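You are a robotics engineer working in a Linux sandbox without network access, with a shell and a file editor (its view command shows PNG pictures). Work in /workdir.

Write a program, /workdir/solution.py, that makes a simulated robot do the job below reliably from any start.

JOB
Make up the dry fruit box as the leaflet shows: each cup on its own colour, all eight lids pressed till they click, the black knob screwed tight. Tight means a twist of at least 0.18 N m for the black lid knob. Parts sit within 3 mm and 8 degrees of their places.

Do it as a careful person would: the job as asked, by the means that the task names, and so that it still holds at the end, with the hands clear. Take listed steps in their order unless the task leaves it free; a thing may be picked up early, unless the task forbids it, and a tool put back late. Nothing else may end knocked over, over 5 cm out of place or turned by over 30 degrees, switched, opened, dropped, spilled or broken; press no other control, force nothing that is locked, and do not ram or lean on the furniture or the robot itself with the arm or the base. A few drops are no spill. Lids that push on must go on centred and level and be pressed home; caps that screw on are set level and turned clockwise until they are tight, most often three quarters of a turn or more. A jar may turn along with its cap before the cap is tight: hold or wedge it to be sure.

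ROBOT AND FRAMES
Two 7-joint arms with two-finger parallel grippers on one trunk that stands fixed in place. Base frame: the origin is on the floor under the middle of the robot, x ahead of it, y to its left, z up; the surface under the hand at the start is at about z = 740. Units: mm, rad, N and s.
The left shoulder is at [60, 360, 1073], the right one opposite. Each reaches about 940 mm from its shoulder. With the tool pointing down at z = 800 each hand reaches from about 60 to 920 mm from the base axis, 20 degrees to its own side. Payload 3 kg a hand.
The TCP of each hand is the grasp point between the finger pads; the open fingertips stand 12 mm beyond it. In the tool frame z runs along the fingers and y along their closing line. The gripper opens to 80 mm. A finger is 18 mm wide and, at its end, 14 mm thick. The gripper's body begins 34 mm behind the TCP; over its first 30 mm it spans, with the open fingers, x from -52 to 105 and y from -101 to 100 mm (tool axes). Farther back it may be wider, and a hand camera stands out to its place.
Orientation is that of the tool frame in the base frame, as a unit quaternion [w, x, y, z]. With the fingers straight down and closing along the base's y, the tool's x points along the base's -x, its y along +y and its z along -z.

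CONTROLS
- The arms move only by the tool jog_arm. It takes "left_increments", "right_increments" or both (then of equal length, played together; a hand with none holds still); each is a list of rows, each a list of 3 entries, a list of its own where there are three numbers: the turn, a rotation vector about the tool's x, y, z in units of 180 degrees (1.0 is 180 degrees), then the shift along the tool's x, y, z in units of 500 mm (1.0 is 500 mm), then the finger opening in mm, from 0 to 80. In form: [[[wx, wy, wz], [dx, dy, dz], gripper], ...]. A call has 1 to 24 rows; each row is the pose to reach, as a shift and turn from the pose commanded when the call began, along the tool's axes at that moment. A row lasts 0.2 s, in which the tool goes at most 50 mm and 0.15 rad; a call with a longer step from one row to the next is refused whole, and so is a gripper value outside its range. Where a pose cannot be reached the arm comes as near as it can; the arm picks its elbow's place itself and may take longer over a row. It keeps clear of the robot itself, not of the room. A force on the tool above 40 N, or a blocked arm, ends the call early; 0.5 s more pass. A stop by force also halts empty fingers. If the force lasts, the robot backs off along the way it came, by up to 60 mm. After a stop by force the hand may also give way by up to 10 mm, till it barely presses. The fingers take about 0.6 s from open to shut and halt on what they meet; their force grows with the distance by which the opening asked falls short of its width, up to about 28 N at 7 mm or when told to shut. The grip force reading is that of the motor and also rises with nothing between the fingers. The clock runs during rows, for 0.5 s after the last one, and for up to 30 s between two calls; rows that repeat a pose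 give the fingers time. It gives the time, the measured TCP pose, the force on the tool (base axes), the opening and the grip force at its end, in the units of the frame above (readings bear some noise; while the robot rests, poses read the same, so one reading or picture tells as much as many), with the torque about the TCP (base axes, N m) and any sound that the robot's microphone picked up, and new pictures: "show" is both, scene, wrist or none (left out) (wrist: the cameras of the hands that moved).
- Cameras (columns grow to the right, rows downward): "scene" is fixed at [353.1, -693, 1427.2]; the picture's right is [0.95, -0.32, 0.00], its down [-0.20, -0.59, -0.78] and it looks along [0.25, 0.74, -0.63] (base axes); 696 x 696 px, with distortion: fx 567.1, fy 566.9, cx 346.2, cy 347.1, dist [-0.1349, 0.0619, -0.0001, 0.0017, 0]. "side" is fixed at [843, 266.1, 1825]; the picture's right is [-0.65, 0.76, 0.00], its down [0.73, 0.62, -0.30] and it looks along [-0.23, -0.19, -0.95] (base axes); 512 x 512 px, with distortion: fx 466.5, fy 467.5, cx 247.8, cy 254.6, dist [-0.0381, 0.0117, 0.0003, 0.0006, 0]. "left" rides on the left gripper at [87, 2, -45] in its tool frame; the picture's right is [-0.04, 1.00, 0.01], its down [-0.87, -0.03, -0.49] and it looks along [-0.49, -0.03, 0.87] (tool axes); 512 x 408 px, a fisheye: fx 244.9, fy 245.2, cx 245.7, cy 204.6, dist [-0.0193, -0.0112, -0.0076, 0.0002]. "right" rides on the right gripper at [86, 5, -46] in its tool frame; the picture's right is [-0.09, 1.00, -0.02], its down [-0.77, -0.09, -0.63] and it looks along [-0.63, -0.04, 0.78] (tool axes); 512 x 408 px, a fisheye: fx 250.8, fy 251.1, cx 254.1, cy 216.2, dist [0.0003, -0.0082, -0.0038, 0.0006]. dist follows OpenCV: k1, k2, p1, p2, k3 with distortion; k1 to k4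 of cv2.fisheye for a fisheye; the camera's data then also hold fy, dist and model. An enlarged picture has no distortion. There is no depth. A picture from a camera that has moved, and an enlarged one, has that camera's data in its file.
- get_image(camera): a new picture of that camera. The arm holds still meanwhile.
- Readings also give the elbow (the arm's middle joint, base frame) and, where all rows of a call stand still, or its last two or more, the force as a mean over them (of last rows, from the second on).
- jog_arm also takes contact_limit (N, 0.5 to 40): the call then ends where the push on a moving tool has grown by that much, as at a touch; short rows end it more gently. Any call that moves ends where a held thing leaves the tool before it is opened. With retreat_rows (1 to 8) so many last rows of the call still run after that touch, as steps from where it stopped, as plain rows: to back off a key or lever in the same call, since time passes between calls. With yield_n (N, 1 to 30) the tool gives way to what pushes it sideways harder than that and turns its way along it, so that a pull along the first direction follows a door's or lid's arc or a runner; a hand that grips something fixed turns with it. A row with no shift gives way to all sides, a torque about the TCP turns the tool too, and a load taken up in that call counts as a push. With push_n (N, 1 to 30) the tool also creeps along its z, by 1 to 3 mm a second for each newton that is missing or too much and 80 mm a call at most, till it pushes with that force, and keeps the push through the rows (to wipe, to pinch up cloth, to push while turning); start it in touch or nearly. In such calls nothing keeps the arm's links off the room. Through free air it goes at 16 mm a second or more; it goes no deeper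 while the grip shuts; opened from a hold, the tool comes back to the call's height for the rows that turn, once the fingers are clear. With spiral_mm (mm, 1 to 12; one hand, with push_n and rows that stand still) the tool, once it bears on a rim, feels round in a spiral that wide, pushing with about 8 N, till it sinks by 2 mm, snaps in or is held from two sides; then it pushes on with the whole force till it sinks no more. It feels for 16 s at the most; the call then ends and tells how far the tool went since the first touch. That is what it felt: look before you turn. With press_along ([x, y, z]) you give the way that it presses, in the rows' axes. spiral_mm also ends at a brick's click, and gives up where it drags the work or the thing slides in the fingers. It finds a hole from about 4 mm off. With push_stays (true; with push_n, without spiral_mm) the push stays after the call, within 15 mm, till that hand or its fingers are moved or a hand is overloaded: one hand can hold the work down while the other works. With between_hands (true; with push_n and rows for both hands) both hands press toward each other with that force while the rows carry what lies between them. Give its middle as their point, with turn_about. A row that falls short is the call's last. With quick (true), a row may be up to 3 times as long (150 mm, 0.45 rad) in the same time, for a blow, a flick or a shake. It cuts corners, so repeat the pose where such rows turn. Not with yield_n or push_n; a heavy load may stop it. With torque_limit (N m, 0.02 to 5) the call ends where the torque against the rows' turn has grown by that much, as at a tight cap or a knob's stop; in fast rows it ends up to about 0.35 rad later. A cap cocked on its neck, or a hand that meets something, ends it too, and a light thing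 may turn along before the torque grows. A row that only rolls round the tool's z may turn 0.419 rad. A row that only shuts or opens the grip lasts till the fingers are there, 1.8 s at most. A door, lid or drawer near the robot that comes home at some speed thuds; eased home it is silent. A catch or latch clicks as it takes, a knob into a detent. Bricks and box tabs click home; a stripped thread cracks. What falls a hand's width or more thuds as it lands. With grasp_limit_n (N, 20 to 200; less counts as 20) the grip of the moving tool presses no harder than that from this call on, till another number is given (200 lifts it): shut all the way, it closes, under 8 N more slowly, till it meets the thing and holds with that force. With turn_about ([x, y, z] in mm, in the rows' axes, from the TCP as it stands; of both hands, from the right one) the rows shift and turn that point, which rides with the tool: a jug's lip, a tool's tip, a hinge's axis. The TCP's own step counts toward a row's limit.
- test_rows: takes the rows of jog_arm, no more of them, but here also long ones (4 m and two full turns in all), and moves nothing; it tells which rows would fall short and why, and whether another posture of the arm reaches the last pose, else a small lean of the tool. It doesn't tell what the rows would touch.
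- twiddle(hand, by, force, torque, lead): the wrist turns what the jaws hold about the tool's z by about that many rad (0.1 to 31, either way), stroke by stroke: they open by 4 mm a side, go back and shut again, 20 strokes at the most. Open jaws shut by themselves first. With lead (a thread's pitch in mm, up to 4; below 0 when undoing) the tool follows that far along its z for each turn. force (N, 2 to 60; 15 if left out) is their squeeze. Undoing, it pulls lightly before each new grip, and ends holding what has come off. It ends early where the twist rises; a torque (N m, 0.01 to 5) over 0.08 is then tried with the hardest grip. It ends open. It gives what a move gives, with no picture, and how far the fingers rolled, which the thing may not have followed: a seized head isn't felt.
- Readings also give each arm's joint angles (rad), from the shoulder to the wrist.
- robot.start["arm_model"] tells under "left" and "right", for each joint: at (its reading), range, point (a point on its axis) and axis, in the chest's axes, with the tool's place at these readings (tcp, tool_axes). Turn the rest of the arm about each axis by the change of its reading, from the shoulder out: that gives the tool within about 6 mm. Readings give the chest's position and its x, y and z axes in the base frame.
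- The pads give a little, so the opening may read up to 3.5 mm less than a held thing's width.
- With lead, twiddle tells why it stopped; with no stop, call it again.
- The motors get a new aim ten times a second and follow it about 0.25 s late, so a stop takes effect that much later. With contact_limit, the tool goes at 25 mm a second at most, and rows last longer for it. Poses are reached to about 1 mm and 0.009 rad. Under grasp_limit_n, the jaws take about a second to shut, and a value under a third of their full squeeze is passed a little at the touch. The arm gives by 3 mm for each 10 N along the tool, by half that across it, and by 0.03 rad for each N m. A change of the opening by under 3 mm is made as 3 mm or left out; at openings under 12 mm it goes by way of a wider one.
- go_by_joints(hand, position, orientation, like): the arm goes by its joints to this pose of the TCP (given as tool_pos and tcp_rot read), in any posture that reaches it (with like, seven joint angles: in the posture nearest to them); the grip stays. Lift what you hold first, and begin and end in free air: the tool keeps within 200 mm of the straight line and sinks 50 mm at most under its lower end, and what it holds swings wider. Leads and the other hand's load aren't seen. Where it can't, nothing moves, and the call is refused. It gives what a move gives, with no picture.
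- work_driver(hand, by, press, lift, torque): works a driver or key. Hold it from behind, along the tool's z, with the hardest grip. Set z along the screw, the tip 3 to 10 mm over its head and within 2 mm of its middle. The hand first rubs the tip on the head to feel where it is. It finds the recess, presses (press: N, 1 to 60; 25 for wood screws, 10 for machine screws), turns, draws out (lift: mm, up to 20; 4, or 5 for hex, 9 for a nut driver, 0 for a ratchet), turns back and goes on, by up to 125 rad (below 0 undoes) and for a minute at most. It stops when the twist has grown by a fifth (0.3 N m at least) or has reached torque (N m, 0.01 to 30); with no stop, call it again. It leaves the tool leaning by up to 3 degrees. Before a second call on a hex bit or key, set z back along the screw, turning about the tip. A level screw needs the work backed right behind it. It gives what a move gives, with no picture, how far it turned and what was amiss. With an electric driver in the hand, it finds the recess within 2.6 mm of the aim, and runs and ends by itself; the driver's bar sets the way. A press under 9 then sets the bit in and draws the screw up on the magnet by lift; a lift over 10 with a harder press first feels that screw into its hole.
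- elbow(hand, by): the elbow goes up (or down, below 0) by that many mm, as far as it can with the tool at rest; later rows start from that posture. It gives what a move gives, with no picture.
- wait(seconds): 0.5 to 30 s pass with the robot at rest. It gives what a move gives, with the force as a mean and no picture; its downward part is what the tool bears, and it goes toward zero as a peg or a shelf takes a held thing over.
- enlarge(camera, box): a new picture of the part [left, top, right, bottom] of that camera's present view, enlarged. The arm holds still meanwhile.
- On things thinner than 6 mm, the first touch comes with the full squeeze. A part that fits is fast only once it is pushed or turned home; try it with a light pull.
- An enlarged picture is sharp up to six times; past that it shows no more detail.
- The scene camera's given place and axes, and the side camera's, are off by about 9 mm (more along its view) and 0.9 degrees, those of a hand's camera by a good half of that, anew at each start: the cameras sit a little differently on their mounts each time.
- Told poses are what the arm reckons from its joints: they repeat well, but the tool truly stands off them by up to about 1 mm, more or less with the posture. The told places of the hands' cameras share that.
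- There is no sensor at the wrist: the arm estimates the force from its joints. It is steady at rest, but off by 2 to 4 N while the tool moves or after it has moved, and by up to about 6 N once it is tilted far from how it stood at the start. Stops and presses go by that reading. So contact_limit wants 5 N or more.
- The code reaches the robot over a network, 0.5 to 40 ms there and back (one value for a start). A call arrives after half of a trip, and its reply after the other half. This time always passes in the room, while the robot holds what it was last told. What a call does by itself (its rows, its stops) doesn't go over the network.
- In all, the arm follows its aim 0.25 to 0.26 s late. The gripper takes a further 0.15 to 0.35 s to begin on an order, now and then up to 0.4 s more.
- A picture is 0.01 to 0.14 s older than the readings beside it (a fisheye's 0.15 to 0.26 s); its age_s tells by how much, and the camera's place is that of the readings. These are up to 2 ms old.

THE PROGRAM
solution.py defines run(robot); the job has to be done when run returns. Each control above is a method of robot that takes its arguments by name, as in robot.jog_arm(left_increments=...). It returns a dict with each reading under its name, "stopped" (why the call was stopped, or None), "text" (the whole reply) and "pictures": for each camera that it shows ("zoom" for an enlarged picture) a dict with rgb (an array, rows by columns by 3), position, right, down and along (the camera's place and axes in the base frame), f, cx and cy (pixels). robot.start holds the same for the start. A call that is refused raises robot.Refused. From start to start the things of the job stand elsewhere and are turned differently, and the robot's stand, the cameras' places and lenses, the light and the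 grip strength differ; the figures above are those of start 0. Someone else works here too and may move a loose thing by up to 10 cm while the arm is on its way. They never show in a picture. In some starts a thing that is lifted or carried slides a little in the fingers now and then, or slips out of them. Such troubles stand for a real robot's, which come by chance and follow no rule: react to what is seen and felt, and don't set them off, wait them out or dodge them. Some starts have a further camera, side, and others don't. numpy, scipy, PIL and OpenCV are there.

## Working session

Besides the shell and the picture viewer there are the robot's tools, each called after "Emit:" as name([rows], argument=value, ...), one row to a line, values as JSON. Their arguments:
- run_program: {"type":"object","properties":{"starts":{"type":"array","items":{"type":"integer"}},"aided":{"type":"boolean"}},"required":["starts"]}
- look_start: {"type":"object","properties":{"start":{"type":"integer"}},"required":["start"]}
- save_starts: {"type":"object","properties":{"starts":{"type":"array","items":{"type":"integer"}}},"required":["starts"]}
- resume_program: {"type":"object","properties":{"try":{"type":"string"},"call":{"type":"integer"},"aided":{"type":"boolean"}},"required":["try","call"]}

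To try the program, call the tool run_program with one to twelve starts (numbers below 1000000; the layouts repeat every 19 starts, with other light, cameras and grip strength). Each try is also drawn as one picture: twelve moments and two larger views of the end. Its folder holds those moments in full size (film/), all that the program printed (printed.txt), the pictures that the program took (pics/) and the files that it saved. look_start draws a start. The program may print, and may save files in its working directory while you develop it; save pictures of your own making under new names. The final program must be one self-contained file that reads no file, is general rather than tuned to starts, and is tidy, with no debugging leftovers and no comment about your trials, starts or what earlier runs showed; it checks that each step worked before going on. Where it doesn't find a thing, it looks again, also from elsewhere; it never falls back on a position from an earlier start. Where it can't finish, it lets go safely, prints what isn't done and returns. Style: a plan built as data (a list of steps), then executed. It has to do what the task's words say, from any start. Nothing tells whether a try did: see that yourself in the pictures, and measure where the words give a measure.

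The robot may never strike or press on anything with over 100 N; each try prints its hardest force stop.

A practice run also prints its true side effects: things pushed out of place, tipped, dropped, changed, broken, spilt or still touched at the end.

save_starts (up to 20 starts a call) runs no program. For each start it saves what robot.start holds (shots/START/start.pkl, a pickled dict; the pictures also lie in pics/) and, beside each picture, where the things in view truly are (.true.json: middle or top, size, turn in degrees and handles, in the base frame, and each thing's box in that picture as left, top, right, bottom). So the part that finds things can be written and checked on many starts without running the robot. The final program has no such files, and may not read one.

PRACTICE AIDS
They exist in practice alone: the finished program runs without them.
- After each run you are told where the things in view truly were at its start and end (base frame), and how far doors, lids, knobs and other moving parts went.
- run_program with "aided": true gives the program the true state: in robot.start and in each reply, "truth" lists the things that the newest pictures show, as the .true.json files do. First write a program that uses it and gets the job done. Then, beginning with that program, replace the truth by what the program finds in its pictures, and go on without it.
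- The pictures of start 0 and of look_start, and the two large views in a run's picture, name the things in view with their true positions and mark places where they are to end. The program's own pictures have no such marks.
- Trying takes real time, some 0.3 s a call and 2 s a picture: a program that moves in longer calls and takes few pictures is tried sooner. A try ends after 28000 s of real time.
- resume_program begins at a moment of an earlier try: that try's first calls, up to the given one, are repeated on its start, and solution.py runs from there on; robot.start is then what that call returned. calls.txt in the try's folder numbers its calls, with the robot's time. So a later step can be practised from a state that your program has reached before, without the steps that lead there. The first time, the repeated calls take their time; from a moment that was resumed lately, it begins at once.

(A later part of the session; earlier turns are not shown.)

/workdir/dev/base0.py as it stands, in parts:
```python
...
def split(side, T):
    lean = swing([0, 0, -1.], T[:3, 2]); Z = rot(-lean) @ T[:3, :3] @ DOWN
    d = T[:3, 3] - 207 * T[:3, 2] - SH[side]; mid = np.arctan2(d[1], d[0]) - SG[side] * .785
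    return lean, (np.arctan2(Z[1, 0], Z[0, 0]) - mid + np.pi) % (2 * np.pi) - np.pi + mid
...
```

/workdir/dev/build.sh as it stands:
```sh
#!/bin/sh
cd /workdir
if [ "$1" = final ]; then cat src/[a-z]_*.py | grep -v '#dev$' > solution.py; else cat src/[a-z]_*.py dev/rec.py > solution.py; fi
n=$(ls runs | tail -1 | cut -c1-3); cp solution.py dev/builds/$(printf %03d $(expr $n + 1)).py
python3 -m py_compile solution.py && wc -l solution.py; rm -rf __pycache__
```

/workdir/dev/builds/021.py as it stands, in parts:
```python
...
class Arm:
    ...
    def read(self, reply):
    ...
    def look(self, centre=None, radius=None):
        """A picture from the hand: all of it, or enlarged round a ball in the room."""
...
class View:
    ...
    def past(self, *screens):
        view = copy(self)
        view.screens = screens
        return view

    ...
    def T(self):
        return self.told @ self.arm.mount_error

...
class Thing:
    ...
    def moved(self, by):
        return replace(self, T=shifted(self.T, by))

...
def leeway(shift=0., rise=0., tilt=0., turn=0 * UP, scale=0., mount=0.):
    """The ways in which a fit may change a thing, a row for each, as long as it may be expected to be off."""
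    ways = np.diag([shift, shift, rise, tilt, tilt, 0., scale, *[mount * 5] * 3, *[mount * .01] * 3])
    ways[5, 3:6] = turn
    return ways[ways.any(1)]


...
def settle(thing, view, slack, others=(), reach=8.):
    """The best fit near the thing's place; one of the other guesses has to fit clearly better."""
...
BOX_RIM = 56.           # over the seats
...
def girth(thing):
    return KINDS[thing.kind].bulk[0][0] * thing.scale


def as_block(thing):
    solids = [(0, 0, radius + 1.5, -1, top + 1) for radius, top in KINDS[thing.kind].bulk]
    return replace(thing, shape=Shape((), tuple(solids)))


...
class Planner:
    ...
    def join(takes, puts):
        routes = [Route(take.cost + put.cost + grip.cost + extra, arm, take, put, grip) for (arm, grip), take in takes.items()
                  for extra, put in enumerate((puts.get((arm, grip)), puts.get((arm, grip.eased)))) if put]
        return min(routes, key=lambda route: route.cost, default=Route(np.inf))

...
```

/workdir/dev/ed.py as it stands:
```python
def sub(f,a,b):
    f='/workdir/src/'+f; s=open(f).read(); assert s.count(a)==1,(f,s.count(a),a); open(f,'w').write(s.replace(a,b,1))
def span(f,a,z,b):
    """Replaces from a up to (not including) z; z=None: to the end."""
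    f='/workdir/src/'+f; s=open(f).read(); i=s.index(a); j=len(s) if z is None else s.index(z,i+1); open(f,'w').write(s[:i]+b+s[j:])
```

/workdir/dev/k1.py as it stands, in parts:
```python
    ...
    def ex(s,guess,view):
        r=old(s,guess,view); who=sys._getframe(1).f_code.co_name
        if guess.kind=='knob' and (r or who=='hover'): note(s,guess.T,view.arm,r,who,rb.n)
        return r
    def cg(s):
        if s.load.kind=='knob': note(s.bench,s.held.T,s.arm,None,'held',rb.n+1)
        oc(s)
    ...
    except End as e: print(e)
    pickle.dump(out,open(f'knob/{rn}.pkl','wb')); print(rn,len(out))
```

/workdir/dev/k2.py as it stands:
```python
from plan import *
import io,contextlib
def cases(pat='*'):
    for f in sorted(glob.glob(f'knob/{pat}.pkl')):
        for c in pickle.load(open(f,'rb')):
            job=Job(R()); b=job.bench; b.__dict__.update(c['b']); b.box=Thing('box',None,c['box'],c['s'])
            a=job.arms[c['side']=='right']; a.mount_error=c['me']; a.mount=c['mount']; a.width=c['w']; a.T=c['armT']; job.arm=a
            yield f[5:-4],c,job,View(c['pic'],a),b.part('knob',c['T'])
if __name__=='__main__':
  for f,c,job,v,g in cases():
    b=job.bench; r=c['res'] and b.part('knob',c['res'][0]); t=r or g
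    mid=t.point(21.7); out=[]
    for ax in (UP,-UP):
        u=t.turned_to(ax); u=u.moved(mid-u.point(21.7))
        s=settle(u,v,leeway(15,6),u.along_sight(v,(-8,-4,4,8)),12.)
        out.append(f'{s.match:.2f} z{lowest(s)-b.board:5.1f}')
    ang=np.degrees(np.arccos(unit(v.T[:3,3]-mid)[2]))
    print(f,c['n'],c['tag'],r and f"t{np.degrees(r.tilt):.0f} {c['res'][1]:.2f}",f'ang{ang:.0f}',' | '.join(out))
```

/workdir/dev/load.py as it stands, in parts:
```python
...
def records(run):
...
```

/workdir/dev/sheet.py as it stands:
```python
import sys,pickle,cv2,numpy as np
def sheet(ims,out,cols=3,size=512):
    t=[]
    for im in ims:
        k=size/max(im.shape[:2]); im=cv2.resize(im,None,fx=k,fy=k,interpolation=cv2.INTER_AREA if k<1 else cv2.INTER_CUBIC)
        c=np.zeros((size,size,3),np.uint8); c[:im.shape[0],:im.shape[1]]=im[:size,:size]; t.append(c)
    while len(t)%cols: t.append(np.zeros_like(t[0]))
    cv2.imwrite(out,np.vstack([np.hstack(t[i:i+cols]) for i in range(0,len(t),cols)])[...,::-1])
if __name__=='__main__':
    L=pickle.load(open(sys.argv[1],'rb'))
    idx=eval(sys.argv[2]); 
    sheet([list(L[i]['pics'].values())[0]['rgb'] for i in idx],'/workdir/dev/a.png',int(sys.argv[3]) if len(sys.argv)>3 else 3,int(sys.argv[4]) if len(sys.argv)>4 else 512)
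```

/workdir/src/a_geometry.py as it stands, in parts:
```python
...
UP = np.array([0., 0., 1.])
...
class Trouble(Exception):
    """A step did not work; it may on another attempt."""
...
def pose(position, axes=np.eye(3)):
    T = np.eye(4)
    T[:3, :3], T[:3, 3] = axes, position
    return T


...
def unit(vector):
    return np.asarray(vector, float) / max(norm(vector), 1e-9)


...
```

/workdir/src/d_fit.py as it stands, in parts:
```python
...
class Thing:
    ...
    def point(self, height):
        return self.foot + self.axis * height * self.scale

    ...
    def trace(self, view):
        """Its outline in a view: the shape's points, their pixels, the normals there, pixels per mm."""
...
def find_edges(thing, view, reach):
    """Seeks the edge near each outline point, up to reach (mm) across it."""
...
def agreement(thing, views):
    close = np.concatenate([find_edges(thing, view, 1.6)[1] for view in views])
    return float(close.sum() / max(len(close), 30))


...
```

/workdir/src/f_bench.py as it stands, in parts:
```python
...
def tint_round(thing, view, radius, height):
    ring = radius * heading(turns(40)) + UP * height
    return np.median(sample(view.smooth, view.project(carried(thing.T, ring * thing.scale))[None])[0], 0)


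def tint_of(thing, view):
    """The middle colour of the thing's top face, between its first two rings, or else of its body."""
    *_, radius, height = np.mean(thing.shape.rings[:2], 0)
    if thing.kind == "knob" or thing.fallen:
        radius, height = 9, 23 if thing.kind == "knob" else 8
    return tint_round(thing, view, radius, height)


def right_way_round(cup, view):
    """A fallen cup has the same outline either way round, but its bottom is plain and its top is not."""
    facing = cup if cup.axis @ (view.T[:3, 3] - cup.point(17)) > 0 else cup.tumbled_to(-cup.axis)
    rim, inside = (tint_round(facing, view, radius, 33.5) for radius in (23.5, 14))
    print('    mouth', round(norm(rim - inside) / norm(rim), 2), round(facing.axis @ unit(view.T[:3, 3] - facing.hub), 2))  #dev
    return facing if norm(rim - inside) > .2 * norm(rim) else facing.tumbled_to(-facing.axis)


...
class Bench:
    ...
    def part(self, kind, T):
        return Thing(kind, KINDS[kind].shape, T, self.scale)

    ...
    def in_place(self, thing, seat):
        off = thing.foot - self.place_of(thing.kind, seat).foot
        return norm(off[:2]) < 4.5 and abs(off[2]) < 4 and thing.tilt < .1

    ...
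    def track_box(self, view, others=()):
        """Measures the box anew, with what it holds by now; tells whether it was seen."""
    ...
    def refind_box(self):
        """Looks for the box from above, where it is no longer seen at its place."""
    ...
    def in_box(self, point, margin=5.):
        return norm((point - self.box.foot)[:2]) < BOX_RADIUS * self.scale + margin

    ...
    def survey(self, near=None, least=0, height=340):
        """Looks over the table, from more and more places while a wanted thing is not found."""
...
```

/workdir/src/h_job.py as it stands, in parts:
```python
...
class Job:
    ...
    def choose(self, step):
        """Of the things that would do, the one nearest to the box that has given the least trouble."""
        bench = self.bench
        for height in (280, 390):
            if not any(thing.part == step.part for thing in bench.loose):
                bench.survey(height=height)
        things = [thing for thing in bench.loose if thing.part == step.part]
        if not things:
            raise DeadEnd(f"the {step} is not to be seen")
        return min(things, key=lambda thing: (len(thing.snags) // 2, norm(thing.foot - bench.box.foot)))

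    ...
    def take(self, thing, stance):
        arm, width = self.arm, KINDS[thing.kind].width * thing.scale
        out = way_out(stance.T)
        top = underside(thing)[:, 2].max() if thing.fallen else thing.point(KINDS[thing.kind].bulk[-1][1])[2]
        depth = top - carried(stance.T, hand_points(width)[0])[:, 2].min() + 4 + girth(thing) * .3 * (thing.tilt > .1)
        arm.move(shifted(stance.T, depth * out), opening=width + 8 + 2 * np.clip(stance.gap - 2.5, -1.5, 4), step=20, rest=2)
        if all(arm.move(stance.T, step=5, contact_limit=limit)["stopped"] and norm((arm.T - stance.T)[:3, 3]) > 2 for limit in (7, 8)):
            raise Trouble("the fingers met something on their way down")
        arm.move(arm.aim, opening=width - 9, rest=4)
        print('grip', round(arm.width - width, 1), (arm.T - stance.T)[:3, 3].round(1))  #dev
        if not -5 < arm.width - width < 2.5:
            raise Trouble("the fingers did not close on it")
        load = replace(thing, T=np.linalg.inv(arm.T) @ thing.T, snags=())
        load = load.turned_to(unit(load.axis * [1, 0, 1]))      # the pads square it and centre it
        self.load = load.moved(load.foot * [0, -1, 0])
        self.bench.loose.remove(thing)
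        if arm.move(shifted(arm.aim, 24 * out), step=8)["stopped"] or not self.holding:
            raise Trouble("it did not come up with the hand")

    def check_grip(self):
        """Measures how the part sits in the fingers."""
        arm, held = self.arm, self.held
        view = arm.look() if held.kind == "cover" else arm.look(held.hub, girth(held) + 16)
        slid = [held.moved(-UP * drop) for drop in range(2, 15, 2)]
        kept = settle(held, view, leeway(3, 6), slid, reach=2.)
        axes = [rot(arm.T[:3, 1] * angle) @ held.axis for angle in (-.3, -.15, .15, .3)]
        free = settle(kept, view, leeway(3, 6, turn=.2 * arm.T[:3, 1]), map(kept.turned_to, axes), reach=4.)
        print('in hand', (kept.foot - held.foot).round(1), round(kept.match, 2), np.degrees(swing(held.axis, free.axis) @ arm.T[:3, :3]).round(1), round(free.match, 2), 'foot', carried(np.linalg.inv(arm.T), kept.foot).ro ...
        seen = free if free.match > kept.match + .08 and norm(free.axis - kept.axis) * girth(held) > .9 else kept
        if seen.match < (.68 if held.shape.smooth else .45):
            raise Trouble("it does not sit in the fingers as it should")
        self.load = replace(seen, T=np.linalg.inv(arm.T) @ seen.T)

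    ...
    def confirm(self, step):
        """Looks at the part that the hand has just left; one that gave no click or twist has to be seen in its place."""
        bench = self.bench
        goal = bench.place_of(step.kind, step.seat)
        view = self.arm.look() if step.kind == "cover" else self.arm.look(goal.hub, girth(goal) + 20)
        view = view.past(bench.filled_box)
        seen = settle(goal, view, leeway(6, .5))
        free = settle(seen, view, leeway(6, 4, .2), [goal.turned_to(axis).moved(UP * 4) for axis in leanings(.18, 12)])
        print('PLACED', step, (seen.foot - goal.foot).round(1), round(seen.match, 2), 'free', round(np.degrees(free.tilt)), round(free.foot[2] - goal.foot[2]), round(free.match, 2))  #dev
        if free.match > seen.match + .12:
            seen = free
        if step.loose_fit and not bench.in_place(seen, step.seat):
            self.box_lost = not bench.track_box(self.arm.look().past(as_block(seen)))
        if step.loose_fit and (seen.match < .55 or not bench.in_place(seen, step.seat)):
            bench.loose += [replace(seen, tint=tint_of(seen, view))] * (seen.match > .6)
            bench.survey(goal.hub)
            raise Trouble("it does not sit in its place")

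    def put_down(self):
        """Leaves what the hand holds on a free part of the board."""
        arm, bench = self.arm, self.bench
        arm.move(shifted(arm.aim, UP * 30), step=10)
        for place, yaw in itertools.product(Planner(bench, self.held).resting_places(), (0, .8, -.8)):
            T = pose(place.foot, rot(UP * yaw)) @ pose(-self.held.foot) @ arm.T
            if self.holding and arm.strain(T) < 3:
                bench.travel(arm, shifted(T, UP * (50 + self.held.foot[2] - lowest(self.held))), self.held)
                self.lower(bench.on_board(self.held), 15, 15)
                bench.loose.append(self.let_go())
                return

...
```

Emit:
resume_program(try="020_start116", call=283, aided=true)

```text
start 116: the program ran to its end; ended at 730 s after 111 calls; force stops 0; side effects: none; picture: runs/021_start116/film.png
truly, at the start (base frame, mm): red cashew cup middle [584.0, -177.0, 775.0], turned 95.0 degrees; blue almond cup middle [787.0, -306.0, 775.0], turned -138.0 degrees; yellow raisin cup middle [578.0, -248.0, 775.0], turned -93.0 degrees; purple pistachio cup middle [668.0, -401.0, 775.0], turned -55.0 degrees; orange cardamom cup middle [702.0, -186.0, 775.0], turned -126.0 degrees; green melon seed cup middle [775.0, -187.0, 775.0], turned 51.0 degrees; white date cup middle [696.0, -256.0, 775.0], turned 66.0 degrees; brass knob collar middle [534.0, 121.0, 764.0], turned -159.0 degrees; small clear cup lid middle [807.0, 130.0, 770.0], turned -157.0 degrees; small clear cup lid middle [711.0, 124.0, 770.0], turned -20.0 degrees; small clear cup lid middle [570.0, 394.0, 766.0], turned -47.0 degrees; small clear cup lid middle [590.0, 233.0, 770.0], turned 9.0 degrees; small clear cup lid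 middle [588.0, 145.0, 770.0], turned 8.0 degrees; small clear cup lid middle [586.0, 41.0, 770.0], turned -26.0 degrees; small clear cup lid middle [526.0, -40.0, 769.0], turned -67.0 degrees; large window lid middle [757.0, 274.0, 775.0], turned -65.0 degrees
truly, at the end (base frame, mm): red cashew cup middle [733.0, -23.0, 780.0], turned 46.0 degrees; blue almond cup middle [798.0, -25.0, 780.0], turned -127.0 degrees; yellow raisin cup middle [765.0, -80.0, 780.0], turned 21.0 degrees; purple pistachio cup middle [698.0, -79.0, 780.0], turned -6.0 degrees; orange cardamom cup middle [667.0, -21.0, 780.0], turned 173.0 degrees; green melon seed cup middle [776.0, -186.0, 775.0], turned 52.0 degrees; white date cup middle [708.0, -251.0, 786.0], turned -66.0 degrees; brass knob collar middle [534.0, 121.0, 764.0], turned -159.0 degrees; small clear cup lid middle [765.0, -80.0, 804.0], turned -116.0 degrees; small clear cup lid middle [733.0, -23.0, 804.0], turned 60.0 degrees; small clear cup lid middle [570.0, 394.0, 766.0], turned -47.0 degrees; small clear cup lid middle [667.0, -21.0, 804.0], turned 10.0 degrees; small clear cup lid middle [698.0, -79.0, 804.0], turned 41.0 degrees; small clear cup lid middle [798.0, -25.0, 804.0], turned -18.0 degrees; small clear cup lid middle [526.0, -40.0, 769.0], turned -67.0 degrees; large window lid middle [757.0, 274.0, 775.0], turned -65.0 degrees
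```

```bash
cd /workdir; grep -v '^$' runs/021_start116/printed.txt | grep -v -E '    ex (l|k|cup  )' | cut -c1-130 | head -42
```

```text
  #1 525.4 r [760.3, -130.3, 869.3] F [-0.4, 0.2, -1.6] Tz 0.04 w 48.0 0.0  
  #2 526.5 r [759.8, -130.1, 909.3] F [0.6, 0.7, -2.3] Tz -0.03 w 48.0 0.0  
STEP white cup
  #3 529.8 r [711.0, -297.5, 958.6] F [0.0, 1.1, 0.5] Tz 0.08 w 80.0 0.0  
  #4 enlarge
  #5 enlarge
    mouth 0.26 0.11
    ex cup white [ 723.1 -244.6  787.3] 89 0.8 [236. 232. 243.] True True True
  #6 enlarge
    mouth 0.01 -0.0
    ex cup white [ 791.8 -490.4  791.9] 90 0.16 [207. 168. 154.] True True True
  #7 enlarge
    mouth 0.03 -0.0
    ex cup white [ 747.4 -413.3  788.1] 76 0.49 [181. 142. 122.] False True True
route right 10.2 [ 588. -148.  757.] gaps 57.5 38.2 1.0 0 0
  #8 538.8 r [696.9, -257.0, 852.4] F [-0.9, -0.1, -0.4] Tz 0.02 w 80.0 0.0  
  #9 enlarge
    mouth 0.8 0.83
    ex cup white [ 723.9 -244.1  786.8] 90 0.96 [28. 19. 18.] False True True
  #10 543.4 r [693.1, -202.8, 1015.2] F [0.9, 0.8, 0.0] Tz 0.0 w 80.0 0.1  
  #11 enlarge
  #12 enlarge
    mouth 0.06 0.0
    ex cup white [ 690.4 -259.4  789.6] 90 0.82 [246. 241. 250.] True True True
  #13 enlarge
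    mouth 0.03 0.34
    ex cup white [505.  -90.5 790. ] 83 0.58 [111. 100.  93.] True True True
  #14 enlarge
    mouth 0.0 -0.0
    ex cup white [ 570.1 -282.8  876. ] 60 0.65 [119. 109. 102.] True False False
  #15 enlarge
    mouth 0.01 -0.0
    ex cup white [ 746.4 -391.7  823.4] 116 0.52 [153. 113. 107.] True False True
white cup: it is no longer where it was
TROUBLE white cup it is no longer where it was
  #16 546.6 r [693.2, -203.0, 1015.2] F [1.0, 0.8, 0.1] Tz 0.0 w 80.0 0.1  
  #17 547.8 r [693.1, -203.4, 1055.6] F [0.2, 0.9, -1.3] Tz 0.08 w 80.0 0.1  
route right 13.2 [ 588. -148.  757.] gaps 35.5 39.6 1.22 0 6
  #18 556.0 r [717.7, -247.1, 857.1] F [1.2, 0.7, 1.0] Tz 0.14 w 80.0 0.2  
  #19 enlarge
    mouth 0.04 0.73
    ex cup white [ 724.1 -243.5  786.5] 90 0.99 [94. 84. 77.] False True True
```

```bash
cd /workdir/dev; python3 - <<'EOF'
from ed import *
span('f_bench.py','def tint_of','def right_way','''def tint_of(thing, view):
    """The colour of the thing's upper side."""
    if thing.kind == "knob":
        return tint_round(thing, view, 9, 23)
    if thing.fallen:
        lying = np.sin(thing.tilt)
        return tint_round(thing.moved(UP * girth(thing) * lying), view, 5, 17 * lying)
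    return tint_round(thing, view, *np.mean(thing.shape.rings[:2], 0)[2:])


''')
EOF
python3 resume.py 020_start116 283 "job.recover(); job.ATTEMPTS=3
do(todo[0])"
```

```text
1655 solution.py
```

Emit:
resume_program(try="020_start116", call=283, aided=true)

```text
start 116: the program ran to its end; ended at 595 s after 40 calls; force stops 0; side effects: none; picture: runs/022_start116/film.png
truly, at the start (base frame, mm): red cashew cup middle [584.0, -177.0, 775.0], turned 95.0 degrees; blue almond cup middle [787.0, -306.0, 775.0], turned -138.0 degrees; yellow raisin cup middle [578.0, -248.0, 775.0], turned -93.0 degrees; purple pistachio cup middle [668.0, -401.0, 775.0], turned -55.0 degrees; orange cardamom cup middle [702.0, -186.0, 775.0], turned -126.0 degrees; green melon seed cup middle [775.0, -187.0, 775.0], turned 51.0 degrees; white date cup middle [696.0, -256.0, 775.0], turned 66.0 degrees; brass knob collar middle [534.0, 121.0, 764.0], turned -159.0 degrees; small clear cup lid middle [807.0, 130.0, 770.0], turned -157.0 degrees; small clear cup lid middle [711.0, 124.0, 770.0], turned -20.0 degrees; small clear cup lid middle [570.0, 394.0, 766.0], turned -47.0 degrees; small clear cup lid middle [590.0, 233.0, 770.0], turned 9.0 degrees; small clear cup lid middle [588.0, 145.0, 770.0], turned 8.0 degrees; small clear cup lid middle [586.0, 41.0, 770.0], turned -26.0 degrees; small clear cup lid middle [526.0, -40.0, 769.0], turned -67.0 degrees; large window lid middle [757.0, 274.0, 775.0], turned -65.0 degrees
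truly, at the end (base frame, mm): red cashew cup middle [735.0, -23.0, 780.0], turned 46.0 degrees; blue almond cup middle [800.0, -25.0, 780.0], turned -128.0 degrees; yellow raisin cup middle [765.0, -80.0, 780.0], turned 21.0 degrees; purple pistachio cup middle [699.0, -78.0, 780.0], turned -7.0 degrees; orange cardamom cup middle [669.0, -20.0, 780.0], turned 172.0 degrees; green melon seed cup middle [776.0, -186.0, 775.0], turned 52.0 degrees; white date cup middle [769.0, 34.0, 780.0], turned 127.0 degrees; brass knob collar middle [534.0, 121.0, 764.0], turned -159.0 degrees; small clear cup lid middle [765.0, -80.0, 804.0], turned -117.0 degrees; small clear cup lid middle [735.0, -23.0, 804.0], turned 59.0 degrees; small clear cup lid middle [570.0, 394.0, 766.0], turned -47.0 degrees; small clear cup lid middle [669.0, -20.0, 804.0], turned 9.0 degrees; small clear cup lid middle [699.0, -78.0, 804.0], turned 40.0 degrees; small clear cup lid middle [800.0, -25.0, 804.0], turned -19.0 degrees; small clear cup lid middle [526.0, -40.0, 769.0], turned -67.0 degrees; large window lid middle [757.0, 274.0, 775.0], turned -65.0 degrees
```

```bash
cd /workdir; grep -v '^$' runs/022_start116/printed.txt | grep -v -E '    ex (l|k|cup  )|enlarge' | cut -c1-130 | sed -n 11,75p
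```

```text
    mouth 0.04 -0.0
    ex cup white [ 515.1 -233.4  789.7] 90 0.42 [99. 87. 79.] True True True
route right 10.2 [ 588. -148.  757.] gaps 57.4 38.2 1.0 0 0
  #9 538.6 r [697.0, -256.3, 851.9] F [-0.4, -1.0, -1.0] Tz 0.11 w 80.0 0.0  
    mouth 0.81 0.83
    ex cup white [ 724.  -243.9  787. ] 90 0.96 [178. 172. 177.] True True True
  #11 540.1 r [698.2, -255.6, 842.7] F [0.1, -0.3, -1.7] Tz 0.06 w 73.1 0.0  
  #12 542.9 r [698.2, -255.9, 789.6] F [0.1, 1.7, -0.6] Tz 0.04 w 73.1 0.1 {'contact_limit': 7} 
  #13 544.6 r [697.5, -255.7, 789.6] F [-0.6, 0.4, -0.5] Tz 0.0 w 54.0 20.6  
grip -2.9 [-0.6  0.   0.2]
  #14 545.7 r [697.6, -255.8, 812.8] F [-0.1, -0.5, -1.8] Tz -0.15 w 54.0 19.9  
  #15 551.0 r [587.6, -150.5, 836.0] F [0.2, -0.3, -0.9] Tz 0.07 w 54.0 20.4  
  #16 551.8 r [587.6, -150.5, 836.1] F [0.2, -0.3, -0.8] Tz 0.07 w 54.0 20.7  
in hand [ 0.1  0.4 -1.7] 0.85 [0.  1.8 0. ] 0.81 foot [-24.1   0.2  19.1]
  #18 553.4 r [588.3, -150.6, 796.7] F [0.7, -0.5, 1.4] Tz 0.12 w 54.0 20.1  
  #19 554.3 r [588.2, -151.2, 793.3] F [0.3, -0.9, 0.0] Tz 0.02 w 54.0 21.1 {'contact_limit': 8} 
lower [-0.1 -0.1  6.2]
  #20 556.1 r [588.3, -151.2, 785.9] F [0.6, -1.3, 2.9] Tz 0.08 w 54.0 20.7 {'contact_limit': 6} 
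lower [ 0.  -0.2 -1.3]
  #21 558.4 r [588.3, -151.3, 785.9] F [1.2, -0.7, -0.1] Tz 0.08 w 65.0 0.0  
  #22 559.7 r [587.7, -151.5, 846.9] F [0.9, -1.4, 0.0] Tz -0.02 w 65.0 0.2  
  #23 560.6 r [587.4, -151.5, 846.8] F [1.1, -1.5, 0.1] Tz 0.0 w 80.0 0.1  
route left 3.3 final gaps 50.0 2.6 0.12 -2.5 6
  #24 566.7 r [329.5, -540.8, 1100.0] F [1.2, 0.9, -0.3] Tz 0.04 w 80.0 0.1  
  #25 572.2 l [585.6, -148.2, 852.6] F [-0.1, 0.4, 0.3] Tz 0.04 w 80.0 0.1  
    ex cup white [ 587.8 -147.6  756.7] 0 1.0 [197. 190. 190.] True True True
  #27 573.9 l [584.5, -147.7, 808.4] F [-0.2, -0.3, 1.3] Tz 0.17 w 73.1 0.1  
  #28 575.2 l [585.9, -147.8, 793.2] F [-0.5, 0.4, 2.0] Tz 0.23 w 73.1 0.2 {'contact_limit': 7} 
  #29 577.1 l [586.2, -147.6, 793.5] F [0.0, 1.6, 2.1] Tz 0.08 w 54.0 17.9  
grip -2.9 [0.2 0.3 0.9]
  #30 578.2 l [586.6, -147.6, 817.3] F [0.3, 1.7, -1.3] Tz -0.09 w 54.0 18.5  
  #31 583.1 l [769.3, 34.8, 873.9] F [0.7, -0.2, -1.3] Tz -0.14 w 54.0 18.7  
in hand [-1.1 -2.  -1.6] 0.79 [-0.  -1.1 -0. ] 0.82 foot [-8.6 -0.2 37.7]
track box [-1.7  0.4 -0.8] 0.3 0.9
  #34 584.6 l [767.8, 37.2, 862.3] F [-0.9, -0.2, -0.1] Tz 0.09 w 54.0 18.6  
  #35 588.1 l [768.6, 36.6, 814.2] F [0.0, 0.6, -0.5] Tz 0.06 w 54.0 18.1 {'contact_limit': 8} 
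lower [ 0.3 -0.3 15.8]
  #36 590.7 l [768.6, 36.6, 797.7] F [-1.3, -0.4, 0.4] Tz 0.09 w 54.0 18.4 {'contact_limit': 6} 
lower [ 0.3 -0.3 -0.7]
  #37 592.4 l [768.7, 36.5, 797.7] F [-0.2, -0.2, 1.0] Tz 0.0 w 60.1 0.5  
  #38 593.7 l [768.4, 36.5, 859.3] F [0.0, -0.6, 0.2] Tz -0.02 w 60.1 0.0  
  #39 594.8 l [768.6, 36.9, 859.1] F [0.3, -0.6, 0.2] Tz 0.01 w 80.0 0.0  
PLACED white cup [2.6 0.9 0.6] 0.99 free 0 1 0.99
cpu 7
```

```bash
cd /workdir/dev; cat > w1.py <<'EOF'
import re,glob,numpy as np,collections
D=collections.defaultdict(list)
for f in sorted(glob.glob('../runs/0[12][7901]*/printed.txt')):
    for st,body in re.findall(r'STEP ([^\n]*)\n(.*?)(?=STEP|\Z)',open(f).read(),re.S):
        for m in re.finditer(r'w \S+ (\S+) *\ngrip (\S+)',body): D['lid' if st.startswith('lid') else st].append((float(m[2]),float(m[1])))
for k,v in D.items(): print(k,len(v),np.percentile(np.array(v),[10,50,90],axis=0).T.round(1).tolist())
EOF
python3 w1.py; cat > t7.py <<'EOF'
from load import *
rec=records('022_start116'); r2=records('020_start116')
n=int(re.findall(r'#(\d+) enlarge\nin hand',open('../runs/020_start116/printed.txt').read())[2])
sheet([list(r[2]['pictures'].values())[0]['rgb'] for r in (rec[17],rec[32],r2[n])],'a.png',3,430)
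EOF
python3 t7.py
```

```text
red cup 25 [[-1.1, -0.5, -0.2], [23.9, 29.2, 33.6]]
lid 169 [[-1.7, -1.4, -1.2], [20.9, 25.6, 29.7]]
blue cup 28 [[-0.9, -0.6, -0.4], [25.2, 30.4, 34.9]]
yellow cup 25 [[-1.2, -0.7, -0.3], [24.4, 30.6, 35.8]]
purple cup 25 [[-1.2, -0.8, -0.5], [23.8, 29.9, 35.4]]
orange cup 26 [[-1.3, -0.8, -0.6], [25.0, 30.4, 35.1]]
white cup 31 [[-4.5, -3.3, -2.9], [18.7, 26.0, 30.6]]
green cup 24 [[-1.4, -0.8, -0.4], [23.8, 29.0, 37.0]]
window lid 23 [[-0.7, -0.6, -0.4], [27.8, 33.8, 37.8]]
collar 23 [[-2.0, -1.6, -1.2], [27.1, 33.6, 38.3]]
knob 32 [[-1.7, -1.5, -1.3], [26.8, 31.4, 37.5]]
```

View /workdir/dev/a.png

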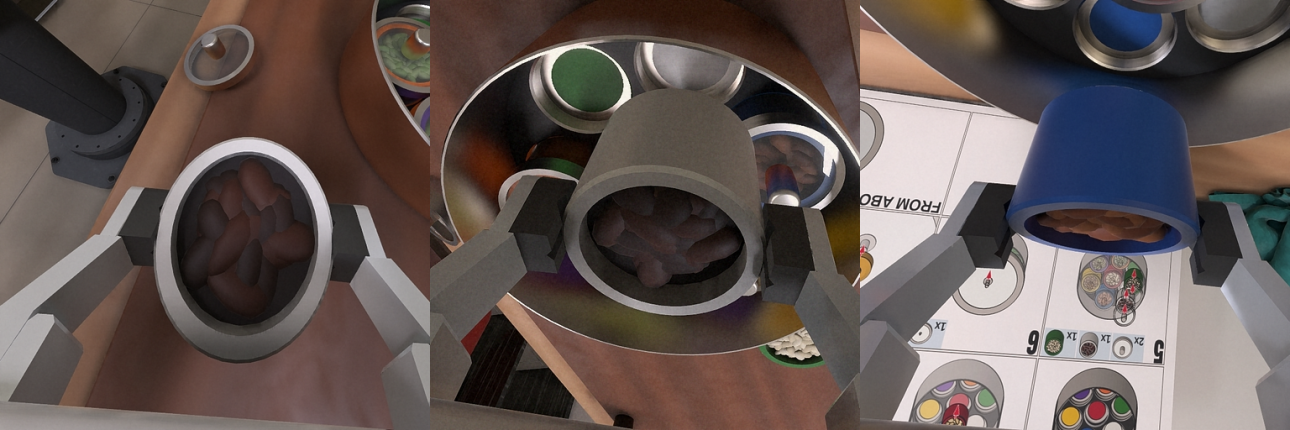

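```bash
cd /workdir/dev; sed -e "s/if s.load.kind=='knob'/if s.load.colour in('white','orange')/" -e "s/if guess.kind=='knob' and/if 0 and/" -e "s#knob/{rn}#knob/w{rn}#" k1.py > w2.py; (python3 w2.py 020_start114 020_start115 020_start119 019_start112 >/dev/null & python3 w2.py 020_start117 020_start118 020_start121 020_start120 > /dev/null; wait)
cat > w3.py <<'EOF'
from k2 import *
res={}
for i,(f,c,job,v,g) in enumerate(cases('w0*')):
    b=job.bench; t=b.part('cup',c['T']); a=job.arm; sq=53*t.scale-a.width
    y=a.T[:3,1]; x=unit(np.cross(y,t.axis)); row=[]
    for kx,ky in ((0,0),(0,1),(.5,1),(1,1),(1.5,1),(0,2),(1,2),(2,2)):
        e=(sq-.7)/53/t.scale; S=np.eye(3)+kx*e*np.outer(x,x)-ky*e*np.outer(y,y)
        h=replace(t,T=pose(t.foot,S@t.T[:3,:3])); s=settle(h,v,leeway(3,6),reach=2.); d=s.foot-t.foot
        row.append(f'{s.match:.2f} {d@x:4.1f} {d[2]:4.1f}')
    if sq>2 or i<5: print(f[-3:],f'{sq:.1f}',' | '.join(row))
EOF
python3 w3.py
```

```text
112 1.3 0.79  0.5  0.3 | 0.79 -0.0  0.4 | 0.78  0.0  0.4 | 0.76  0.2  0.3 | 0.75  0.3  0.3 | 0.77 -0.5  0.5 | 0.87  0.1 -0.5 | 0.87  0.3 -0.5
112 4.5 0.68 -0.6 -1.5 | 0.83  0.3 -2.0 | 0.81  0.8 -1.8 | 0.77  1.6 -1.9 | 0.80  2.2 -1.9 | 0.65 -5.1  0.2 | 0.62 -4.1 -0.1 | 0.54 -3.1 -0.5
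114 0.7 0.92 -0.2 -0.3 | 0.92 -0.3 -0.3 | 0.92 -0.3 -0.3 | 0.92 -0.3 -0.3 | 0.92 -0.2 -0.3 | 0.92 -0.3 -0.3 | 0.92 -0.3 -0.3 | 0.92 -0.3 -0.3
114 3.1 0.75  1.9 -1.8 | 0.89  0.2 -0.5 | 0.95  0.7 -0.6 | 0.91  1.4 -1.0 | 0.88  2.1 -1.5 | 0.89 -1.9  1.3 | 0.61 -0.7  0.9 | 0.49 -0.0  1.2
114 3.9 0.78  2.1 -1.2 | 0.94 -0.5  1.0 | 0.93  0.7  0.2 | 0.66  1.7 -0.5 | 0.48  2.6 -1.2 | 0.60  0.1  0.5 | 0.42  1.8 -0.5 | 0.56 -4.8  2.2
115 3.3 0.73  1.9 -3.0 | 0.91  0.3 -1.4 | 0.91  1.1 -2.1 | 0.66  1.4 -1.6 | 0.68  1.3 -0.3 | 0.71 -1.3  0.5 | 0.49 -0.6  1.4 | 0.52 -2.0 -0.7
117 3.9 0.61  1.0 -1.3 | 0.85  0.6 -1.0 | 0.89  1.2 -1.0 | 0.85  2.1 -1.5 | 0.76  2.9 -1.8 | 0.75 -2.6  0.9 | 0.52  0.9 -0.7 | 0.59 -3.3  0.2
118 2.9 0.91  0.7 -1.9 | 0.93 -0.8 -0.1 | 0.96 -0.1 -0.9 | 0.95  0.6 -1.6 | 0.71  1.3 -2.2 | 0.90 -2.4  1.8 | 0.40 -0.9  0.5 | 0.54 -0.1  1.4
119 3.1 0.72  2.6 -2.2 | 0.86  0.2 -0.6 | 0.89  0.8 -0.9 | 0.79  1.7 -1.4 | 0.74  2.2 -1.6 | 0.74 -2.1  0.8 | 0.45 -1.0  0.6 | 0.65 -3.5  0.5
119 3.3 0.80  1.1 -1.4 | 0.89 -0.2  0.1 | 0.89  0.6 -0.7 | 0.77  1.4 -1.4 | 0.74  1.3  0.3 | 0.69 -1.9  2.0 | 0.52 -0.9  2.3 | 0.55 -2.4  0.4
120 3.2 0.77  3.1 -2.4 | 0.93  0.3 -0.5 | 0.94  1.0 -0.8 | 0.95  1.9 -1.3 | 0.85  2.5 -1.5 | 0.85 -2.5  1.1 | 0.52 -1.0  0.6 | 0.68 -3.2  0.6
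121 3.3 0.68  3.6 -2.4 | 0.88  0.5 -0.6 | 0.88  1.2 -0.9 | 0.78  1.9 -1.4 | 0.70  2.5 -1.5 | 0.71 -1.6  0.9 | 0.42 -0.4  0.6 | 0.58 -2.7  0.4
121 3.3 0.81  1.2 -2.3 | 0.93 -0.6 -0.5 | 0.94  0.2 -1.2 | 0.86  1.0 -1.9 | 0.74  0.3  0.6 | 0.77 -2.5  1.5 | 0.43 -1.6  1.9 | 0.51  1.1  0.3
```

```bash
cd /workdir/dev; python3 - <<'EOF'
from ed import *
sub('h_job.py','''        """Measures how the part sits in the fingers."""
        arm, held = self.arm, self.held
''','''        """Measures how the part sits in the fingers, which press a thin cup oval."""
        arm, held, across = self.arm, self.held, self.load.T[1, :3]
        give = max(0, 1 - (arm.width + .7) / (2 * girth(held))) * (held.kind == "cup")
        squash = pose(0, np.eye(3) - give * np.outer(across, across))
        held.T = held.T @ squash
''')
sub('h_job.py','self.load = replace(seen, T=np.linalg.inv(arm.T) @ seen.T)','self.load = replace(seen, T=np.linalg.inv(arm.T) @ seen.T @ np.linalg.inv(squash))')
EOF
cd ..; grep -B6 "^TROUBLE.*did not close" runs/020_start{119,120}/printed.txt -h | cut -c1-140;  grep -v '^$' runs/020_start116/printed.txt | sed -n '/STEP lid of the purple/,/^grip/p' | grep -E "route|TROUBLE|ex lid.* 0.[6-9]|ex lid.* 1.0" | cut -c1-140; grep -B5 "^TROUBLE.*way down" runs/019_start101/printed.txt -h | cut -c1-150
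```

```text
    ex cup white [ 731.4 -279.4  750.1] 0 0.99 [235. 245. 237.] True True True
  #283 509.5 r [732.5, -279.4, 798.2] F [-0.2, -1.1, 0.1] Tz 0.03 w 66.0 0.1  
  #284 511.0 r [732.6, -279.9, 778.2] F [0.0, -0.5, 1.4] Tz 0.21 w 66.0 0.1 {'contact_limit': 7} 
  #285 512.9 r [732.6, -279.9, 778.1] F [-0.1, -0.6, 1.4] Tz 0.2 w 40.9 0.1  
grip -9.5 [ 1.2 -0.5  0.3]
white cup: the fingers did not close on it
TROUBLE white cup the fingers did not close on it
--
    ex cup red [ 611.5 -333.9  760.9] 0 1.0 [183.  57.  69.] True True True
  #160 206.2 r [610.6, -333.9, 808.0] F [-0.3, 0.9, 0.8] Tz 0.02 w 65.0 0.0  
  #161 207.5 r [611.4, -334.1, 788.6] F [-0.5, 0.5, 0.9] Tz 0.03 w 65.0 0.1 {'contact_limit': 7} 
  #162 209.4 r [611.1, -333.7, 788.6] F [-0.2, 0.2, -0.2] Tz -0.03 w 40.0 0.1  
grip -9.3 [-0.4  0.2  0.3]
red cup: the fingers did not close on it
TROUBLE red cup the fingers did not close on it
route left 1.0 final gaps 33.8 7.2 -0.25 0 0
    ex lid  [946.   46.  753.9] 18 0.24 [195. 180. 173.] True True True
    ex lid  [659.1 -21.4 759.6] 0 1.0 [215. 115.  56.] True True True
    ex lid  [693.1 -85.  756.5] 0 1.0 [118.  85. 163.] True True True
    ex lid  [698.5  37.9 750.2] 0 0.62 [82. 77. 73.] True True True
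    ex lid  [767.4  35.8 752.6] 0 0.7 [94. 87. 79.] True True True
    ex lid  [659.1 -21.4 759.6] 0 1.0 [214. 115.  56.] True True True
    ex lid  [694.5 -79.  772.1] 25 0.76 [ 87.  69. 110.] True True True
    ex lid  [702.3 -78.  788.5] 30 0.55 [ 83.  60. 100.] True True True
    ex lid  [ 770.6 -130.4  836.4] 0 0.27 [145. 113. 110.] True True True
TROUBLE lid of the purple cup it is no longer where it was
TROUBLE lid of the purple cup no hand can get at it
route right 0.0 final gaps 28.2 7.8 0 0 0
    ex lid  [587.6 144.3 757.7] 0 0.99 [150. 140. 132.] True True True
    ex cup white [612.3 -57.6 768.3] 0 0.87 [202. 204. 215.] True True True
  #278 489.5 l [612.8, -59.7, 823.3] F [-5.0, 5.2, 13.4] Tz 0.2 w 52.6 0.0  
  #279 490.6 l [612.8, -60.5, 824.8] F [-3.4, 0.5, 6.8] Tz -0.07 w 53.0 0.0 {'contact_limit': 7} ['touch@3']
  #280 491.6 l [612.5, -60.6, 825.3] F [-1.0, 0.6, 4.1] Tz 0.02 w 53.4 0.1 {'contact_limit': 8} ['touch@3']
white cup: the fingers met something on their way down
TROUBLE white cup the fingers met something on their way down
```

```bash
cd /workdir/dev; python3 - <<'EOF'
from ed import *
sub('d_fit.py','''    close = np.concatenate([find_edges(thing, view, 1.6)[1] for view in views])
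    return float(close.sum() / max(len(close), 30))''','''    """The share of the outline that lies on edges; a thing that is mostly hidden cannot score high."""
    close = np.concatenate([find_edges(thing, view, 1.6)[1] for view in views])
    unhidden = sum(len(thing.trace(view.past())[0]) for view in views if view.screens)
    return float(close.sum() / max(len(close), 30, .5 * unhidden))''')
sub('h_job.py','''        depth = top - carried''','''        if self.bench.in_box(thing.hub, girth(thing) + 25):
            top = max(top, self.bench.box.point(BOX_RIM)[2])
        depth = top - carried''')
sub('h_job.py','''        for height in (280, 390):''','''        bench.loose = [thing for thing in bench.loose if len(thing.snags) < 6]
        for height in (280, 390):''')
span('h_job.py','        if step.loose_fit and not bench.in_place','    def put_down','''        if not step.loose_fit:
            return
        if not bench.track_box(self.arm.look().past(as_block(seen))):
            bench.refind_box()
        if seen.match < .55 or not bench.in_place(seen, step.seat):
            bench.loose += [replace(seen, tint=tint_of(seen, view))] * (seen.match > .6)
            bench.survey(goal.hub)
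            raise Trouble("it does not sit in its place")

''')
EOF
cat > l1.py <<'EOF'
from load import *
ims=[]
for d in sorted(glob.glob('../runs/0[12][90]_*'))[-12:]:
    rec=records(d[8:]); best=None
    for n,kw,r in rec[20:140]:
        if n=='enlarge':
            im=r['pictures']['zoom']['rgb']; h=cv2.cvtColor(im,cv2.COLOR_RGB2HSV); m=cv2.morphologyEx(((h[...,1]<55)&(h[...,2]>140)).astype(np.uint8),cv2.MORPH_OPEN,np.ones((9,9))); s=m.mean()
            if best is None or s>best[0]: best=s,im
    ims.append(best[1])
sheet(ims,'a.png',4,400)
EOF
python3 l1.py
```

```text
(no output)
```

View /workdir/dev/a.png

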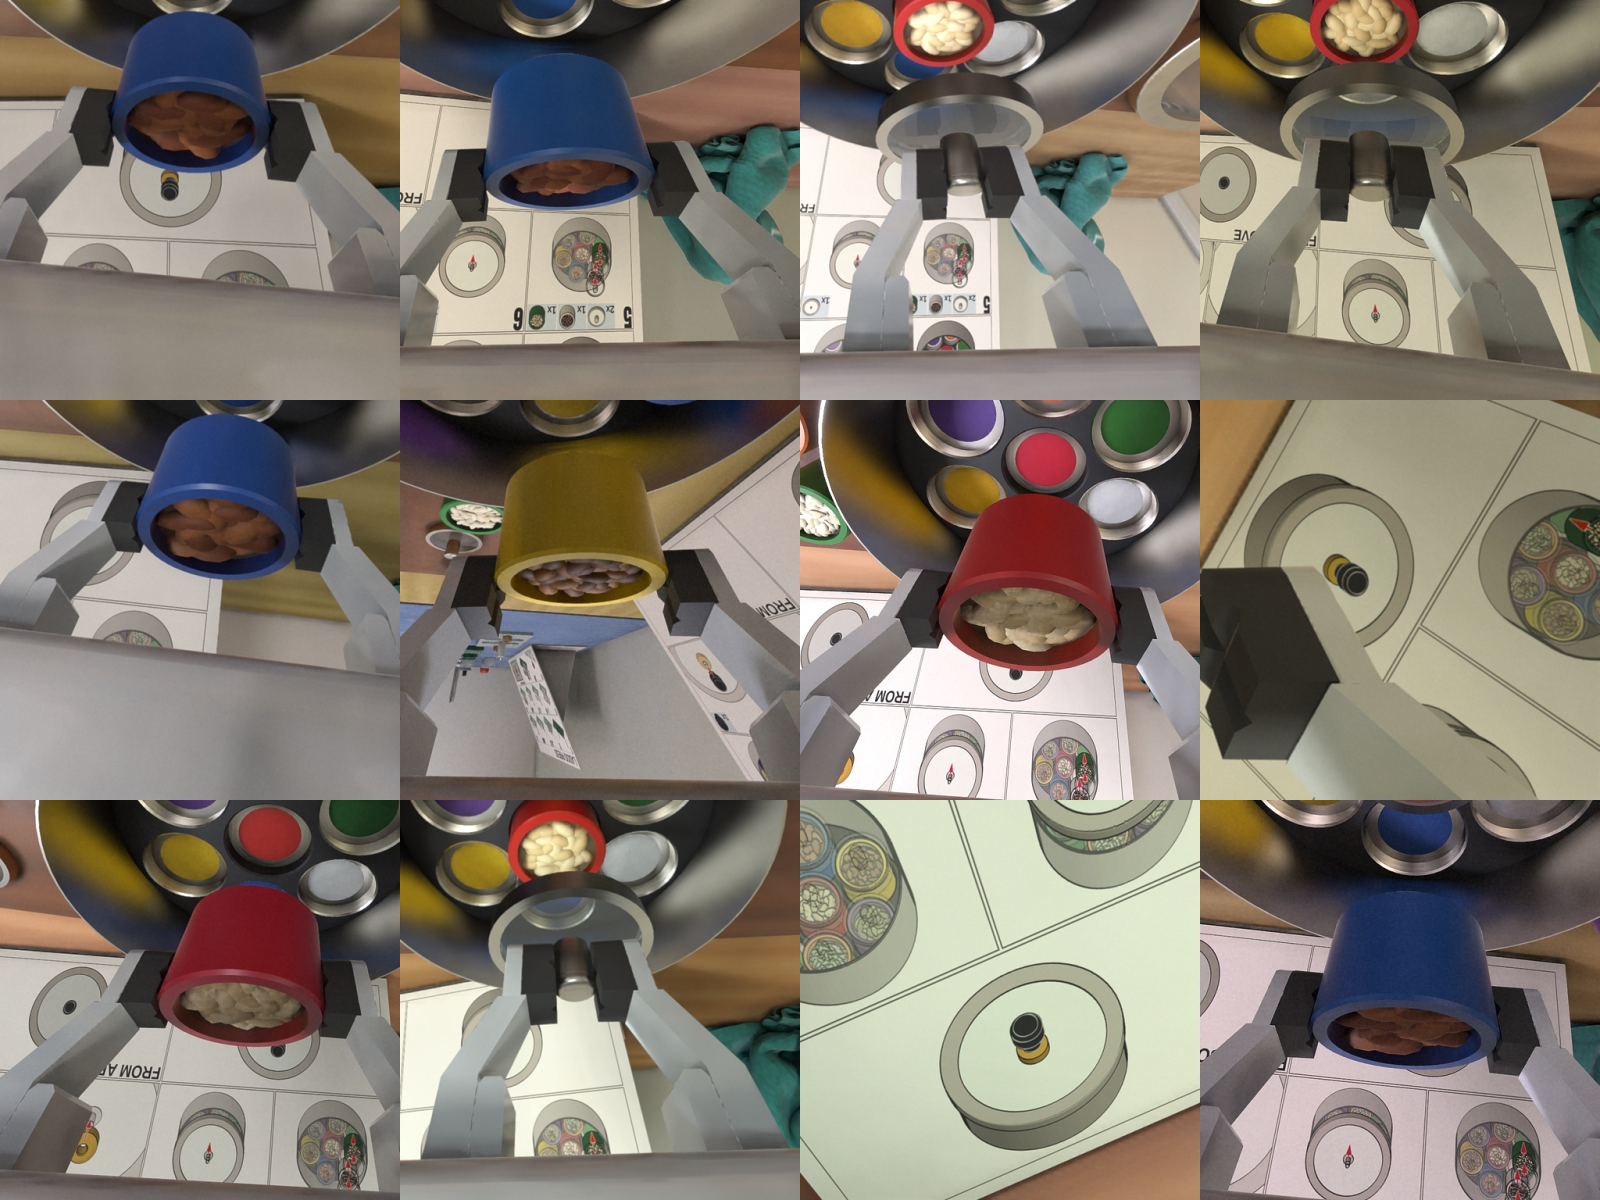

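```bash
cd /workdir; for s in 114 115 116 117 118 119 120 121; do echo -n "$s: "; sed '/^LACK/q' runs/020_start$s/printed.txt | grep "ex knob" | python3 -c "
import sys,re
L=[re.search(r'\[(.*?)\] (\d+) (\S+) \[.*\] (.*)',l) for l in sys.stdin]
print(len(L),[([round(float(x)) for x in m[1].split()],int(m[2]),float(m[3]),''.join(w[0] for w in m[4].split())) for m in L if float(m[3])>.66])"; done; dev/build.sh
```

```text
114: 1 [([479, -284, 745], 0, 0.91, 'TTT')]
115: 1 [([735, -280, 729], 0, 0.93, 'TTT')]
116: 2 [([551, -376, 753], 0, 0.97, 'TTT')]
117: 14 [([722, -406, 742], 70, 0.88, 'TTT')]
118: 4 [([434, -298, 746], 0, 0.92, 'TTT')]
119: 3 [([571, -185, 757], 0, 0.93, 'TTT')]
120: 102 [([690, -416, 733], 0, 0.78, 'TTT'), ([646, 302, 772], 74, 0.73, 'TTT'), ([860, -22, 773], 83, 0.77, 'FTT'), ([333, 615, 773], 81, 0.67, 'TTT'), ([213, 54, 766], 59, 0.71, 'TTT'), ([688, -416, 775], 180, 0.89, 'TTT')]
121: 2 [([520, -333, 740], 0, 0.89, 'TTT')]
1665 solution.py
```

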